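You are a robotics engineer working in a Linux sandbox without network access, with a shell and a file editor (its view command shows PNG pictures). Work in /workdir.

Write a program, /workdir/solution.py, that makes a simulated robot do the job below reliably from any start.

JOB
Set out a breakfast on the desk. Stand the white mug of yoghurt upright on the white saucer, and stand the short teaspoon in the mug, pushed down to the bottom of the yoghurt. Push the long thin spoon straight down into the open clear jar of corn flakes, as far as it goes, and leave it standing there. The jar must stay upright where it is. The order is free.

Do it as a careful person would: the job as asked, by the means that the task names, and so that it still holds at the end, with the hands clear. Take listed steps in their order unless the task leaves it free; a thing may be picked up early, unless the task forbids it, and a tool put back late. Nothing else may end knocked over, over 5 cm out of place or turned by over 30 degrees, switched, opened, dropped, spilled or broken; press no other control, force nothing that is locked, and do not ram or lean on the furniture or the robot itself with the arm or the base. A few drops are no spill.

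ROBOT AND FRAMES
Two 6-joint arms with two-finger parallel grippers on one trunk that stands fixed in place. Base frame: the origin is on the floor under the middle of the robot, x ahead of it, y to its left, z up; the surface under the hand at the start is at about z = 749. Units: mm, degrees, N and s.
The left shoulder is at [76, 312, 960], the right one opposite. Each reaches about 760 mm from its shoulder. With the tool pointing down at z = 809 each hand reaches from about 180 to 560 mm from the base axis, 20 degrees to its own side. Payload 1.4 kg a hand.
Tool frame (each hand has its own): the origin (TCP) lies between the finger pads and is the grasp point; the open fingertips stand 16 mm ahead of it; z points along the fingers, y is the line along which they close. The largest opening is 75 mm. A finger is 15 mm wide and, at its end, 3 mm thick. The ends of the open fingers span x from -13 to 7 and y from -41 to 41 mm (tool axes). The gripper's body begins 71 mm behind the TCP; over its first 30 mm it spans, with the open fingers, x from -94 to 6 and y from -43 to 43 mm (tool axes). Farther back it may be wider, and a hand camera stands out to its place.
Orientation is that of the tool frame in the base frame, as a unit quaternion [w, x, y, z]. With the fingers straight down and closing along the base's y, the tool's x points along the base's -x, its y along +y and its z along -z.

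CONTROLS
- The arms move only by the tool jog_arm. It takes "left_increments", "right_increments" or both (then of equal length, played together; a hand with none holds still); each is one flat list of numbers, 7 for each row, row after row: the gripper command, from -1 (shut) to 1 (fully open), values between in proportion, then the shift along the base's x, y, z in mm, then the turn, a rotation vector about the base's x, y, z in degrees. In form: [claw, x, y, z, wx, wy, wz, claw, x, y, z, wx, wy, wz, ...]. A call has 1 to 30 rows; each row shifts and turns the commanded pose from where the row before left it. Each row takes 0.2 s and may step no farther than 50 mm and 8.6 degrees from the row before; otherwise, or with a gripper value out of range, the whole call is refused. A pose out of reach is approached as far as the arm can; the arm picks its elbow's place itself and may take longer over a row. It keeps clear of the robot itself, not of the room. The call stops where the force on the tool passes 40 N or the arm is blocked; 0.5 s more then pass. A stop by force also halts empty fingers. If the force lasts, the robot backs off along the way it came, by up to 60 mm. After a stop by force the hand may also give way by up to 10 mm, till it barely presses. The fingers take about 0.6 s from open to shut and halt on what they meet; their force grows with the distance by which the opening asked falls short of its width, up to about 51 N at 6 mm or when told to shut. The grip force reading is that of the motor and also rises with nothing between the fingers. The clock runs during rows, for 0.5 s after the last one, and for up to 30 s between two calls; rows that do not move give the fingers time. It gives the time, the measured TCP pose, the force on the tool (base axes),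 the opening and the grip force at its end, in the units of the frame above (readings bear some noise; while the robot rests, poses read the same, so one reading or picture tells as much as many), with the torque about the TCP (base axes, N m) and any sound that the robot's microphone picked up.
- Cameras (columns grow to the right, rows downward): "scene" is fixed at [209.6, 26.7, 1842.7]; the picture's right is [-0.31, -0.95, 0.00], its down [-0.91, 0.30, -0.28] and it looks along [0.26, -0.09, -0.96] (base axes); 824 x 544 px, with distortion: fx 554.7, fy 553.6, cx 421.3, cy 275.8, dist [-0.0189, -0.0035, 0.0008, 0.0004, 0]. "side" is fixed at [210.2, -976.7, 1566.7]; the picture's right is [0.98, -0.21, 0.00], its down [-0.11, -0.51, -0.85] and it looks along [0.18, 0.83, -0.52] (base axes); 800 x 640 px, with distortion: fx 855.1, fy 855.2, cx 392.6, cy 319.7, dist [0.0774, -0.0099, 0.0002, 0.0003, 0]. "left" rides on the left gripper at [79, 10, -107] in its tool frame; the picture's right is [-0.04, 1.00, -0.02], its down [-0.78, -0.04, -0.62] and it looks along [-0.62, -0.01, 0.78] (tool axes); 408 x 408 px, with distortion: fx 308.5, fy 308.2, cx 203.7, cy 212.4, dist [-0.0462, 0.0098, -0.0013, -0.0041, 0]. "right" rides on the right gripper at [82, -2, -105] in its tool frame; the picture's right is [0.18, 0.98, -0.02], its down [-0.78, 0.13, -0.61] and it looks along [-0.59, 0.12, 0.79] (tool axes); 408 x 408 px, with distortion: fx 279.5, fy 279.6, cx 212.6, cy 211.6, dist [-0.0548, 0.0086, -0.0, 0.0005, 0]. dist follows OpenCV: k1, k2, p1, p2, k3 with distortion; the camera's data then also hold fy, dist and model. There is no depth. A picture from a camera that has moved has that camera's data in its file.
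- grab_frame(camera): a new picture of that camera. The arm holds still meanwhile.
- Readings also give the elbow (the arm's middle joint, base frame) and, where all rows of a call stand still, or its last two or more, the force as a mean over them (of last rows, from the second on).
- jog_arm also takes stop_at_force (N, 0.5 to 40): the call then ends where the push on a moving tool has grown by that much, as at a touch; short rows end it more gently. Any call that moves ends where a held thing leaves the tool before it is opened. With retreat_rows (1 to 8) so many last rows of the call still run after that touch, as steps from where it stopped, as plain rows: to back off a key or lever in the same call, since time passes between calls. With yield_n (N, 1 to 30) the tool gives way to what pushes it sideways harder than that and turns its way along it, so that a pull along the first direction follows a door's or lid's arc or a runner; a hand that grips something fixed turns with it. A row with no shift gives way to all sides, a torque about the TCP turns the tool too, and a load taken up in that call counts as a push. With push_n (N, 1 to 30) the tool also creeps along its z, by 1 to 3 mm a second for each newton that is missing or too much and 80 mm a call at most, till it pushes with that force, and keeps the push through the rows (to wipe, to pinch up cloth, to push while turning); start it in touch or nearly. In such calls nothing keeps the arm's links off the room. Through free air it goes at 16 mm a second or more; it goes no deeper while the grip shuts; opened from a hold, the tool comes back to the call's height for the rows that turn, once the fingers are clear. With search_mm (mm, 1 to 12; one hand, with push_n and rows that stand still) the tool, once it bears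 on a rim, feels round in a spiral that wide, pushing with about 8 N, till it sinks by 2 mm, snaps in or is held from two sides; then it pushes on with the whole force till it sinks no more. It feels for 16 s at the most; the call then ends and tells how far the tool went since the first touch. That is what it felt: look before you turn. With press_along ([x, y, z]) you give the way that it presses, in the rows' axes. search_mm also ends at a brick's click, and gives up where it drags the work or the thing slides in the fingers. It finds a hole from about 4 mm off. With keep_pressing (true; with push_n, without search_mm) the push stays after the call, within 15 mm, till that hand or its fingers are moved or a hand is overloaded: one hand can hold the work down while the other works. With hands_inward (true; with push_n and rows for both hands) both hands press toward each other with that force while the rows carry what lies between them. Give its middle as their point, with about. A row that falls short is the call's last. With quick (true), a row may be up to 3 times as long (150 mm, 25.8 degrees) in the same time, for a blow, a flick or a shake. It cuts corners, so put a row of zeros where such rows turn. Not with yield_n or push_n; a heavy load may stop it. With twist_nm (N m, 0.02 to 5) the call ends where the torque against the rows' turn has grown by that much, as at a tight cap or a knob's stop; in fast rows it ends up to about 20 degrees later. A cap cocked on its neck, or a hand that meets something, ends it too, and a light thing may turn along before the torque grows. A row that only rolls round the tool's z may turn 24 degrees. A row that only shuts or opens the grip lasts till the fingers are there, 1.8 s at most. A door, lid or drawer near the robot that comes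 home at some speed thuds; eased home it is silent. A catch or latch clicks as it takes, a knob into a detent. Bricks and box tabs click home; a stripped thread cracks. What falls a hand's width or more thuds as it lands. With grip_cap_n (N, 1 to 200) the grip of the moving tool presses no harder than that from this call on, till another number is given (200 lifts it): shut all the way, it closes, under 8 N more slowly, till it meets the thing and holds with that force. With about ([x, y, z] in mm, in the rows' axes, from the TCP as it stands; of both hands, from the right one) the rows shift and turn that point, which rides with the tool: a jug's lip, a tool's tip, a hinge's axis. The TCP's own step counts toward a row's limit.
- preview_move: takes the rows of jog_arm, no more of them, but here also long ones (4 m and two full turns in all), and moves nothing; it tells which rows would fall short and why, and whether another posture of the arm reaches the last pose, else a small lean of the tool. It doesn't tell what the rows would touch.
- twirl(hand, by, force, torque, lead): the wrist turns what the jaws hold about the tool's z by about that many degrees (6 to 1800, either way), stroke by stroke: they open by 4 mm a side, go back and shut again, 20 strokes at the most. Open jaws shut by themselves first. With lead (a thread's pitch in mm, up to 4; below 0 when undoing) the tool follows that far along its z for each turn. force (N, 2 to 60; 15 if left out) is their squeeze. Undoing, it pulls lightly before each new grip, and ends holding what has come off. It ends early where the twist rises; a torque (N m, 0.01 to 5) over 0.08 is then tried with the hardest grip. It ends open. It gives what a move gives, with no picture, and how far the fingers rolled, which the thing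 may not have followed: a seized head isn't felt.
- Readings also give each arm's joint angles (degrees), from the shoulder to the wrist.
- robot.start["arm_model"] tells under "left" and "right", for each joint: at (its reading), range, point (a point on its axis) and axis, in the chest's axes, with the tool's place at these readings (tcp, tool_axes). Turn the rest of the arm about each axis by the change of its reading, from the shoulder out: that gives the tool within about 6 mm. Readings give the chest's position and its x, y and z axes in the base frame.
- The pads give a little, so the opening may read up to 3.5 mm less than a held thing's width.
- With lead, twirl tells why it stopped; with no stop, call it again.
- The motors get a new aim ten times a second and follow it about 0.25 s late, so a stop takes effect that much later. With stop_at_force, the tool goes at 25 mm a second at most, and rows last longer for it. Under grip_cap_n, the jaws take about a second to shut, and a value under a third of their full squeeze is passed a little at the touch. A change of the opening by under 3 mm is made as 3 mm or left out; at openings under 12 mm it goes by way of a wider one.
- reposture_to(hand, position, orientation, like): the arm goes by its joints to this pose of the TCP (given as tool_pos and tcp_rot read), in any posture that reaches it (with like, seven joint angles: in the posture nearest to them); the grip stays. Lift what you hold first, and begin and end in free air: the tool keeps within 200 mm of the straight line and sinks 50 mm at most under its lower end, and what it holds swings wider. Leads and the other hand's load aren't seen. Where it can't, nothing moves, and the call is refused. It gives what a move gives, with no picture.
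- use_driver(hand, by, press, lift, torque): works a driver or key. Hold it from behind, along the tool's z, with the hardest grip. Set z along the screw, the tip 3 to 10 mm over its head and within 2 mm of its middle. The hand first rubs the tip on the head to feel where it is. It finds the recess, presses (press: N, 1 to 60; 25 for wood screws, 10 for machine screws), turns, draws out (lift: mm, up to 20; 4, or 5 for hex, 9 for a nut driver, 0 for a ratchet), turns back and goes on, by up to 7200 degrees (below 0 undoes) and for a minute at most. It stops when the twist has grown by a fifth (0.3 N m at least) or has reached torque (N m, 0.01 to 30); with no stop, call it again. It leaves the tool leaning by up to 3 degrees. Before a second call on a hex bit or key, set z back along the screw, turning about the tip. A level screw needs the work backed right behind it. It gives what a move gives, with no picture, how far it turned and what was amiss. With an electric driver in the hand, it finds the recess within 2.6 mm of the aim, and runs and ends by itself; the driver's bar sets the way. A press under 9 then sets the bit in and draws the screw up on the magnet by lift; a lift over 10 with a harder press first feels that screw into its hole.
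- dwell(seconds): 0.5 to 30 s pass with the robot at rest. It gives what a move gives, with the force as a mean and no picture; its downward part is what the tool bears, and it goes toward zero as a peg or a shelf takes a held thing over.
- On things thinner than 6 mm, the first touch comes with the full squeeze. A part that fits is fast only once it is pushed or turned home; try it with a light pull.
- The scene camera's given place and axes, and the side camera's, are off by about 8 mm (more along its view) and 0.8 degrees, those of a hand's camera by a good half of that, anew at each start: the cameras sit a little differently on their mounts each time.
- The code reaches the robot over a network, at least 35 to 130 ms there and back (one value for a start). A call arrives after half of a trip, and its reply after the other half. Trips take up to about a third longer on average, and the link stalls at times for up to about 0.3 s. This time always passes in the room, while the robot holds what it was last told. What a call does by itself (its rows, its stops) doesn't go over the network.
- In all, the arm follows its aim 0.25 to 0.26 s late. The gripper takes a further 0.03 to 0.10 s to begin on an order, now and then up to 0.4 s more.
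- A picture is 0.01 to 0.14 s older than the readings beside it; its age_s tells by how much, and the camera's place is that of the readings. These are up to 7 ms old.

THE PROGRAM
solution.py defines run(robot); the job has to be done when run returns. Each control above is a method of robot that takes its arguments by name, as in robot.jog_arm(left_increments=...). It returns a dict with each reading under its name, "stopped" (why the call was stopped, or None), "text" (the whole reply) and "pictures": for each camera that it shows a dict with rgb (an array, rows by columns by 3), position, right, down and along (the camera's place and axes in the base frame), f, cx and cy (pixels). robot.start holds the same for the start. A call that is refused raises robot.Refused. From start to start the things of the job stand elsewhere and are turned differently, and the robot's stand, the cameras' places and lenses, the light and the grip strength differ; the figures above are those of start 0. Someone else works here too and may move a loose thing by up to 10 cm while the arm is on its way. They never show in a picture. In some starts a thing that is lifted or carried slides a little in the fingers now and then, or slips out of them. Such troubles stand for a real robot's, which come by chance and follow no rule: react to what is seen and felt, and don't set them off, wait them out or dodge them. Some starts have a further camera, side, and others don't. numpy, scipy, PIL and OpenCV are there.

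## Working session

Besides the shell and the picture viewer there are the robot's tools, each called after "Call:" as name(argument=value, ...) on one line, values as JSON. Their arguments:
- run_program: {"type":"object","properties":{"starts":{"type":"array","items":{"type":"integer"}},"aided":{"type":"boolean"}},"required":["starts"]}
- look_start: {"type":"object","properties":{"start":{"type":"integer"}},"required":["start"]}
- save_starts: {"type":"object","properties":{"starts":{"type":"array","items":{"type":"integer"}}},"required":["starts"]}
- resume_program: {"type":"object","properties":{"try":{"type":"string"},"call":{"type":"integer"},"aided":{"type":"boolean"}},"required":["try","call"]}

Start 0 reads:
time: 0.0
left_tool_pos: [234.2, 460.5, 1034.5]
left_tcp_rot: [-0.005, -0.003, 1.0, -0.001]
left_contact_force: [-0.1, -0.3, -0.5]
left_torque: [-0.01, -0.04, 0.0]
left_width: 75.1
left_gripper_force: 0.0
left_joint angles: [-36.2, 1.4, 0.0, 90.9, 88.4, 90.3, -35.8]
left_elbow: [81.2, 314.9, 1223.8]
right_tool_pos: [396.9, -300.5, 884.1]
right_tcp_rot: [0.0, -0.005, 1.0, -0.003]
right_contact_force: [0.0, -0.4, -0.5]
right_torque: [-0.01, -0.04, 0.03]
right_width: 75.1
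right_gripper_force: 0.0
right_joint angles: [0.1, 26.8, 0.0, 93.4, 59.8, 90.3, -0.5]
right_elbow: [198.9, -299.9, 1196.1]
chest position: [-0.0, 0.0, 959.9]
chest axes: [[1.0, 0.0, 0.0], [0.0, 1.0, 0.0], [0.0, 0.0, 1.0]]
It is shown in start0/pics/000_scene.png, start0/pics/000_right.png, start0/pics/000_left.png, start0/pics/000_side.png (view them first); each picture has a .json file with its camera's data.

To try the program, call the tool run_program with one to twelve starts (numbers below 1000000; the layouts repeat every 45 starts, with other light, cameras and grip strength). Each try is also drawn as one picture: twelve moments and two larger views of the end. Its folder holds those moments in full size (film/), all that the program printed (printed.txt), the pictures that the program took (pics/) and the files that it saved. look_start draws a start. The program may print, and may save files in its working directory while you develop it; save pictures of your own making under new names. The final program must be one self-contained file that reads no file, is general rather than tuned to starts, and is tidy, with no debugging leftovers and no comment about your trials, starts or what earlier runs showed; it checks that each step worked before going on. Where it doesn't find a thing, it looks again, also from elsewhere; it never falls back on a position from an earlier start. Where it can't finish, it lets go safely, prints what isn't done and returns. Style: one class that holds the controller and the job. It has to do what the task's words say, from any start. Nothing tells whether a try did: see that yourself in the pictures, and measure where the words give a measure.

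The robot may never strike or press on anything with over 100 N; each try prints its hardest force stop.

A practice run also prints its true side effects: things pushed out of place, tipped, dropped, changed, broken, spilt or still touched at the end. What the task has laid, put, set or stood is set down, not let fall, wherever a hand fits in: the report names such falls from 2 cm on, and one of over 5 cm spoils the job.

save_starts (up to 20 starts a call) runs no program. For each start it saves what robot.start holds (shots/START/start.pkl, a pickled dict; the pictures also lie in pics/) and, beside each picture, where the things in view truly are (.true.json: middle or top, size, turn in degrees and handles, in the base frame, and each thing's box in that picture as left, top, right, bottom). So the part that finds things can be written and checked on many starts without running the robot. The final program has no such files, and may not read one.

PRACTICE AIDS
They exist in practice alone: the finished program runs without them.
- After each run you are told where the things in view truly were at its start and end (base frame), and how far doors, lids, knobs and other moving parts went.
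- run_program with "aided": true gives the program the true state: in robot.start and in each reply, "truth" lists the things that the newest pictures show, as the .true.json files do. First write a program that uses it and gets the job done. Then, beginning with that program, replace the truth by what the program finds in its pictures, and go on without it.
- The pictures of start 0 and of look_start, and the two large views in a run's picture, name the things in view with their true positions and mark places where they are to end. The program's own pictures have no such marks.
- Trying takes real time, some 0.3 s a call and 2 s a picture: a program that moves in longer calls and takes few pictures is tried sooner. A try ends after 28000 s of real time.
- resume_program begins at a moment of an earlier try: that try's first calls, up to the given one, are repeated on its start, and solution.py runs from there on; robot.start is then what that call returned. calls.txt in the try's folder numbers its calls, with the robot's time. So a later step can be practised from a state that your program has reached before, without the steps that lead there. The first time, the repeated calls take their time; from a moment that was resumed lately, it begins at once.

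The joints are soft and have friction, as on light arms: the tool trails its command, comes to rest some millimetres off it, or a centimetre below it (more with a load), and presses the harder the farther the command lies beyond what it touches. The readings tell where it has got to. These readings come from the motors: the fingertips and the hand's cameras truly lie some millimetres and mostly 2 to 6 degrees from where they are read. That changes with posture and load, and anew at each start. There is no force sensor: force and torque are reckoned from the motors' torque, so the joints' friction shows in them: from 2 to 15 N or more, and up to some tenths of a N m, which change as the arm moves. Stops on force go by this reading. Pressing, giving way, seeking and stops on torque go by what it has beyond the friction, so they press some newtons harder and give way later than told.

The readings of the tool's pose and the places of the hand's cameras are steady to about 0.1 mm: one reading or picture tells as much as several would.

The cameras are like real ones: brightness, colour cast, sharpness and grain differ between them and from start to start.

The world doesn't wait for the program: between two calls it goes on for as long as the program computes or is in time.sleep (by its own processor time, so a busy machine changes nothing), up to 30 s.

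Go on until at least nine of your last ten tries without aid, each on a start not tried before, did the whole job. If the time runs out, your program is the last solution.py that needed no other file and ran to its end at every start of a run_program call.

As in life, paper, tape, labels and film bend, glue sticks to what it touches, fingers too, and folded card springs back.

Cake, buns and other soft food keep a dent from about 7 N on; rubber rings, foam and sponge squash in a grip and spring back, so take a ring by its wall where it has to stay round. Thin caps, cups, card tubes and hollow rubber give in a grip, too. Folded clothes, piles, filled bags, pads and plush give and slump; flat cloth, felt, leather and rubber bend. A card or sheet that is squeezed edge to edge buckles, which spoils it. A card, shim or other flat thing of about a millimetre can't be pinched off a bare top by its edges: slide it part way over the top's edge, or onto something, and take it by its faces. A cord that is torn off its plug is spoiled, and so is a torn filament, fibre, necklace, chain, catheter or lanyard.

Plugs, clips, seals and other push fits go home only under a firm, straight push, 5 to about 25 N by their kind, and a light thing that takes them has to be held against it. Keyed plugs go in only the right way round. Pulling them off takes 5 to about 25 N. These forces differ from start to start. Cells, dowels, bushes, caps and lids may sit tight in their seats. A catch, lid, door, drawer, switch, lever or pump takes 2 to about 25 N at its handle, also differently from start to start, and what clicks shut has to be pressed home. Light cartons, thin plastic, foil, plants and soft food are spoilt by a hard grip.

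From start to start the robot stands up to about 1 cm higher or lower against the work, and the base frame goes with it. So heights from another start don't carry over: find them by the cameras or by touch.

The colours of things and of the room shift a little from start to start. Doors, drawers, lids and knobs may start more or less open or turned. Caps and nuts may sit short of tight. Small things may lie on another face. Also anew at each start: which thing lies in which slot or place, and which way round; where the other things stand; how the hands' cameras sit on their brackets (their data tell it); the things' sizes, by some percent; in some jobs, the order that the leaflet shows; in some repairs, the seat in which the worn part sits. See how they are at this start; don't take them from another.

```bash
cd /workdir; ls -laR . | head -50; cat start0/pics/*.json; nproc; free -g; python3 -V
```

```text
.:
total 16
drwxr-xr-x  4 agent agent 4096 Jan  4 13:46 .
drwxr-xr-x 22 root  root  4096 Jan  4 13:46 ..
drwxr-xr-x  2 agent agent 4096 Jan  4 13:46 pics
drwxr-xr-x  3 agent agent 4096 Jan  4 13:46 start0

./pics:
total 8
drwxr-xr-x 2 agent agent 4096 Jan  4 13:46 .
drwxr-xr-x 4 agent agent 4096 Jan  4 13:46 ..

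./start0:
total 12
drwxr-xr-x 3 agent agent 4096 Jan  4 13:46 .
drwxr-xr-x 4 agent agent 4096 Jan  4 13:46 ..
drwxr-xr-x 2 agent agent 4096 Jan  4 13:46 pics

./start0/pics:
total 1780
drwxr-xr-x 2 agent agent   4096 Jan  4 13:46 .
drwxr-xr-x 3 agent agent   4096 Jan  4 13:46 ..
-rw-r--r-- 1 agent agent    276 Jan  1  1970 000_left.json
-rw-r--r-- 1 agent agent 229863 Jan  1  1970 000_left.png
-rw-r--r-- 1 agent agent    272 Jan  1  1970 000_right.json
-rw-r--r-- 1 agent agent 227372 Jan  1  1970 000_right.png
-rw-r--r-- 1 agent agent    272 Jan  1  1970 000_scene.json
-rw-r--r-- 1 agent agent 617562 Jan  1  1970 000_scene.png
-rw-r--r-- 1 agent agent    275 Jan  1  1970 000_side.json
-rw-r--r-- 1 agent agent 716499 Jan  1  1970 000_side.png
{"position": [155.3, 468.9, 1142.0], "right": [0.0366, 0.9992, 0.0138], "down": [0.789, -0.0373, 0.6132], "along": [0.6134, -0.0116, -0.7898], "f": 308.5, "cx": 203.7, "cy": 212.4, "fy": 308.2, "dist": [-0.0462, 0.0098, -0.0013, -0.0041, 0], "model": "radial", "age_s": 0.135}{"position": [315.1, -303.2, 989.3], "right": [-0.1868, 0.9823, 0.0159], "down": [0.7831, 0.1391, 0.6061], "along": [0.5932, 0.1258, -0.7952], "f": 279.5, "cx": 212.6, "cy": 211.6, "fy": 279.6, "dist": [-0.0548, 0.0086, -0.0, 0.0005, 0], "model": "radial", "age_s": 0.132}{"position": [209.6, 26.7, 1842.7], "right": [-0.31, -0.9508, 0.0], "down": [-0.9137, 0.2979, -0.2765], "along": [0.2629, -0.0857, -0.961], "f": 554.7, "cx": 421.3, "cy": 275.8, "fy": 553.6, "dist": [-0.0189, -0.0035, 0.0008, 0.0004, 0], "model": "radial", "age_s": 0.112}{"position": [210.2, -976.7, 1566.7], "right": [0.9777, -0.2101, 0.0], "down": [-0.1097, -0.5106, -0.8528], "along": [0.1791, 0.8338, -0.5222], "f": 855.1, "cx": 392.6, "cy": 319.7, "fy": 855.2, "dist": [0.0774, -0.0099, 0.0002,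 0.0003, 0], "model": "radial", "age_s": 0.125}2
               total        used        free      shared  buff/cache   available
Mem:               3           0           3           0           0           3
Swap:              0           0           0
Python 3.13.15
```

View /workdir/start0/pics/000_scene.png

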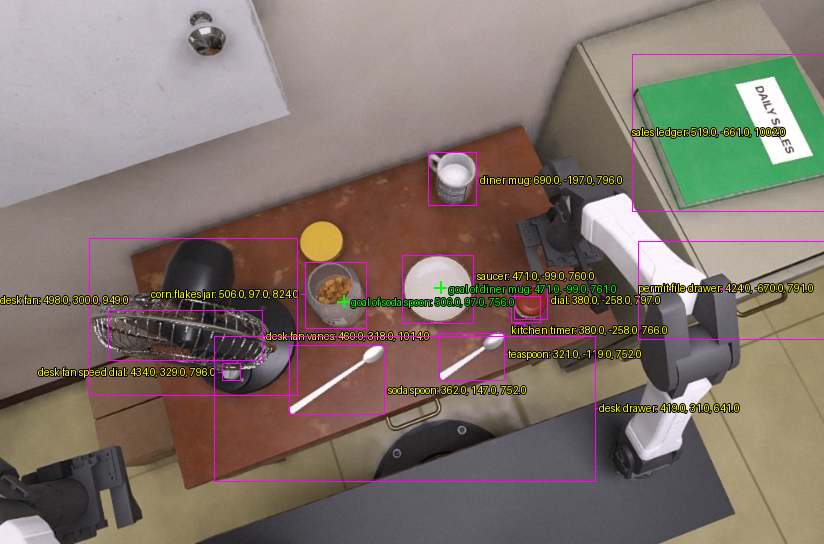

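View /workdir/start0/pics/000_side.png

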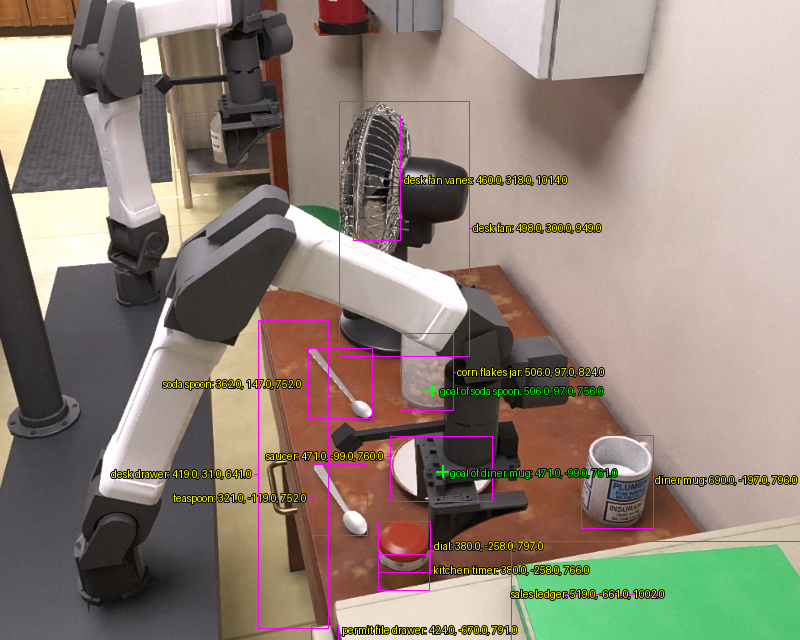

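View /workdir/start0/pics/000_right.png

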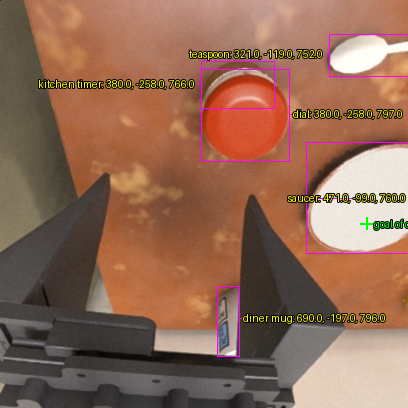

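View /workdir/start0/pics/000_left.png

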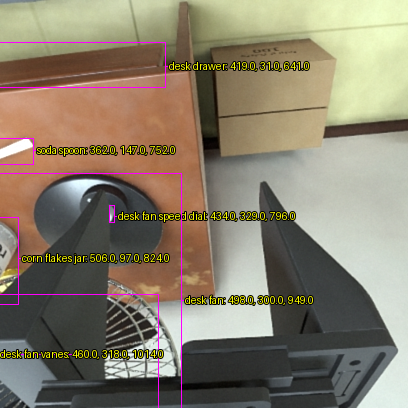

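Call:
save_starts(starts=[0,1,2,3,4,5,6,7,8,9,10,11,12,13,14,15,16,17,18,19])

```text
shots/0: start.pkl, pics/000_scene.true.json, pics/000_right.true.json, pics/000_left.true.json, pics/000_side.true.json
shots/1: start.pkl, pics/000_scene.true.json, pics/000_right.true.json, pics/000_left.true.json, pics/000_side.true.json
shots/2: start.pkl, pics/000_scene.true.json, pics/000_right.true.json, pics/000_left.true.json, pics/000_side.true.json
shots/3: start.pkl, pics/000_scene.true.json, pics/000_right.true.json, pics/000_left.true.json, pics/000_side.true.json
shots/4: start.pkl, pics/000_scene.true.json, pics/000_right.true.json, pics/000_left.true.json, pics/000_side.true.json
shots/5: start.pkl, pics/000_scene.true.json, pics/000_right.true.json, pics/000_left.true.json, pics/000_side.true.json
shots/6: start.pkl, pics/000_scene.true.json, pics/000_right.true.json, pics/000_left.true.json, pics/000_side.true.json
shots/7: start.pkl, pics/000_scene.true.json, pics/000_right.true.json, pics/000_left.true.json, pics/000_side.true.json
shots/8: start.pkl, pics/000_scene.true.json, pics/000_right.true.json, pics/000_left.true.json, pics/000_side.true.json
shots/9: start.pkl, pics/000_scene.true.json, pics/000_right.true.json, pics/000_left.true.json, pics/000_side.true.json
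shots/10: start.pkl, pics/000_scene.true.json, pics/000_right.true.json, pics/000_left.true.json, pics/000_side.true.json
shots/11: start.pkl, pics/000_scene.true.json, pics/000_right.true.json, pics/000_left.true.json, pics/000_side.true.json
shots/12: start.pkl, pics/000_scene.true.json, pics/000_right.true.json, pics/000_left.true.json, pics/000_side.true.json
shots/13: start.pkl, pics/000_scene.true.json, pics/000_right.true.json, pics/000_left.true.json, pics/000_side.true.json
shots/14: start.pkl, pics/000_scene.true.json, pics/000_right.true.json, pics/000_left.true.json, pics/000_side.true.json
shots/15: start.pkl, pics/000_scene.true.json, pics/000_right.true.json, pics/000_left.true.json, pics/000_side.true.json
shots/16: start.pkl, pics/000_scene.true.json, pics/000_right.true.json, pics/000_left.true.json, pics/000_side.true.json
shots/17: start.pkl, pics/000_scene.true.json, pics/000_right.true.json, pics/000_left.true.json, pics/000_side.true.json
shots/18: start.pkl, pics/000_scene.true.json, pics/000_right.true.json, pics/000_left.true.json, pics/000_side.true.json
shots/19: start.pkl, pics/000_scene.true.json, pics/000_right.true.json, pics/000_left.true.json, pics/000_side.true.json
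```

```bash
cd /workdir; ls -R shots | head -40; cat shots/0/pics/*scene.true.json; pip list 2>/dev/null
```

```text
shots:
0
1
10
11
12
13
14
15
16
17
18
19
2
3
4
5
6
7
8
9

shots/0:
pics
start.pkl

shots/0/pics:
000_left.json
000_left.png
000_left.true.json
000_right.json
000_right.png
000_right.true.json
000_scene.json
000_scene.png
000_scene.true.json
000_side.json
000_side.png
000_side.true.json

{"time_s": 0.0, "things": [{"name": "diner mug", "centre": [690.0, -197.0, 796.0], "size": [111.0, 78.0, 94.0], "yaw": 32.0, "tilt": 0, "foot_top_z": [749.0, 843.0], "handles": [[731.0, -171.0, 798.0]], "box": [428, 152, 476, 205]}, {"name": "saucer", "centre": [471.0, -99.0, 760.0], "size": [144.0, 144.0, 21.0], "yaw": -3.0, "tilt": 0, "foot_top_z": [749.0, 771.0], "box": [402, 255, 473, 323]}, {"name": "teaspoon", "centre": [321.0, -119.0, 752.0], "size": [151.0, 23.0, 5.0], "yaw": -75.0, "tilt": 0, "foot_top_z": [749.0, 754.0], "box": [439, 333, 504, 380]}, {"name": "soda spoon", "centre": [362.0, 147.0, 752.0], "size": [216.0, 23.0, 5.0], "yaw": -74.0, "tilt": 0, "foot_top_z": [749.0, 754.0], "box": [289, 345, 384, 414]}, {"name": "corn flakes jar", "centre": [506.0, 97.0, 824.0], "size": [100.0, 100.0, 150.0], "yaw": -148.0, "tilt": 0, "foot_top_z": [749.0, 899.0], "box": [305, 262, 366, 328]}, {"name": "dial", "centre": [380.0, -258.0, 797.0], "moves": "turns", "axis": [0.0, 0.0, -1.0], "pivot": [380.0, -258.0, 789.0], "now": 0.0, "shut_open": [0.0, 355.0], "box": [514, 286, 547, 319]}, {"name": "kitchen timer", "centre": [380.0, -258.0, 766.0], "size": [62.0, 62.0, 34.0], "yaw": -83.0, "tilt": 0, "foot_top_z": [749.0, 784.0], "box": [511, 296, 540, 322]}, {"name": "desk fan vanes", "centre": [460.0, 318.0, 1014.0], "moves": "turns", "axis": [0.91, -0.42, 0.0], "pivot":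 [484.0, 306.0, 1014.0], "now": 0.0, "shut_open": [0.0, 180.0], "box": [108, 310, 262, 360]}, {"name": "desk fan speed dial", "centre": [434.0, 329.0, 796.0], "handles": [[434.0, 329.0, 795.0]], "moves": "turns", "axis": [0.0, 0.0, -1.0], "pivot": [434.0, 329.0, 785.0], "now": 0.0, "shut_open": [0.0, 120.0], "box": [222, 363, 240, 380]}, {"name": "desk fan", "centre": [498.0, 300.0, 949.0], "size": [268.0, 220.0, 399.0], "yaw": -115.0, "tilt": 0, "foot_top_z": [749.0, 1148.0], "handles": [[493.0, 302.0, 887.0]], "box": [89, 238, 297, 395]}, {"name": "permit file drawer", "centre": [424.0, -670.0, 791.0], "handles": [[224.0, -677.0, 814.0]], "moves": "slides", "axis": [-1.0, -0.03, 0.0], "now": 0.0, "shut_open": [0.0, 360.0], "box": [638, 241, 850, 339]}, {"name": "sales ledger", "centre": [519.0, -661.0, 1002.0], "size": [230.0, 300.0, 25.0], "yaw": 175.0, "tilt": 0, "foot_top_z": [989.0, 1014.0], "box": [632, 54, 850, 211]}, {"name": "desk drawer", "centre": [419.0, 31.0, 641.0], "handles": [[240.0, 24.0, 657.0]], "moves": "slides", "axis": [-1.0, -0.03, 0.0], "now": 0.0, "shut_open": [0.0, 300.0], "box": [214, 336, 595, 481]}]}
```

Call:
save_starts(starts=[20,21,22,23,24,25,26,27,28,29,30,31,32,33,34,35,36,37,38,39])

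```text
shots/20: start.pkl, pics/000_scene.true.json, pics/000_right.true.json, pics/000_left.true.json, pics/000_side.true.json
shots/21: start.pkl, pics/000_scene.true.json, pics/000_right.true.json, pics/000_left.true.json, pics/000_side.true.json
shots/22: start.pkl, pics/000_scene.true.json, pics/000_right.true.json, pics/000_left.true.json, pics/000_side.true.json
shots/23: start.pkl, 
shots/24: start.pkl, pics/000_scene.true.json, pics/000_right.true.json, pics/000_left.true.json, pics/000_side.true.json
shots/25: start.pkl, 
shots/26: start.pkl, pics/000_scene.true.json, pics/000_right.true.json, pics/000_left.true.json, pics/000_side.true.json
shots/27: start.pkl, pics/000_scene.true.json, pics/000_right.true.json, pics/000_left.true.json, pics/000_side.true.json
shots/28: start.pkl, pics/000_scene.true.json, pics/000_right.true.json, pics/000_left.true.json, pics/000_side.true.json
shots/29: start.pkl, pics/000_scene.true.json, pics/000_right.true.json, pics/000_left.true.json, pics/000_side.true.json
shots/30: start.pkl, pics/000_scene.true.json, pics/000_right.true.json, pics/000_left.true.json, pics/000_side.true.json
shots/31: start.pkl, pics/000_scene.true.json, pics/000_right.true.json, pics/000_left.true.json, pics/000_side.true.json
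shots/32: start.pkl, pics/000_scene.true.json, pics/000_right.true.json, pics/000_left.true.json, pics/000_side.true.json
shots/33: start.pkl, pics/000_scene.true.json, pics/000_right.true.json, pics/000_left.true.json, pics/000_side.true.json
shots/34: start.pkl, pics/000_scene.true.json, pics/000_right.true.json, pics/000_left.true.json, pics/000_side.true.json
shots/35: start.pkl, pics/000_scene.true.json, pics/000_right.true.json, pics/000_left.true.json, pics/000_side.true.json
shots/36: start.pkl, pics/000_scene.true.json, pics/000_right.true.json, pics/000_left.true.json, pics/000_side.true.json
shots/37: start.pkl, pics/000_scene.true.json, pics/000_right.true.json, pics/000_left.true.json, pics/000_side.true.json
shots/38: start.pkl, pics/000_scene.true.json, pics/000_right.true.json, pics/000_left.true.json, pics/000_side.true.json
shots/39: start.pkl, pics/000_scene.true.json, pics/000_right.true.json, pics/000_left.true.json, pics/000_side.true.json
```

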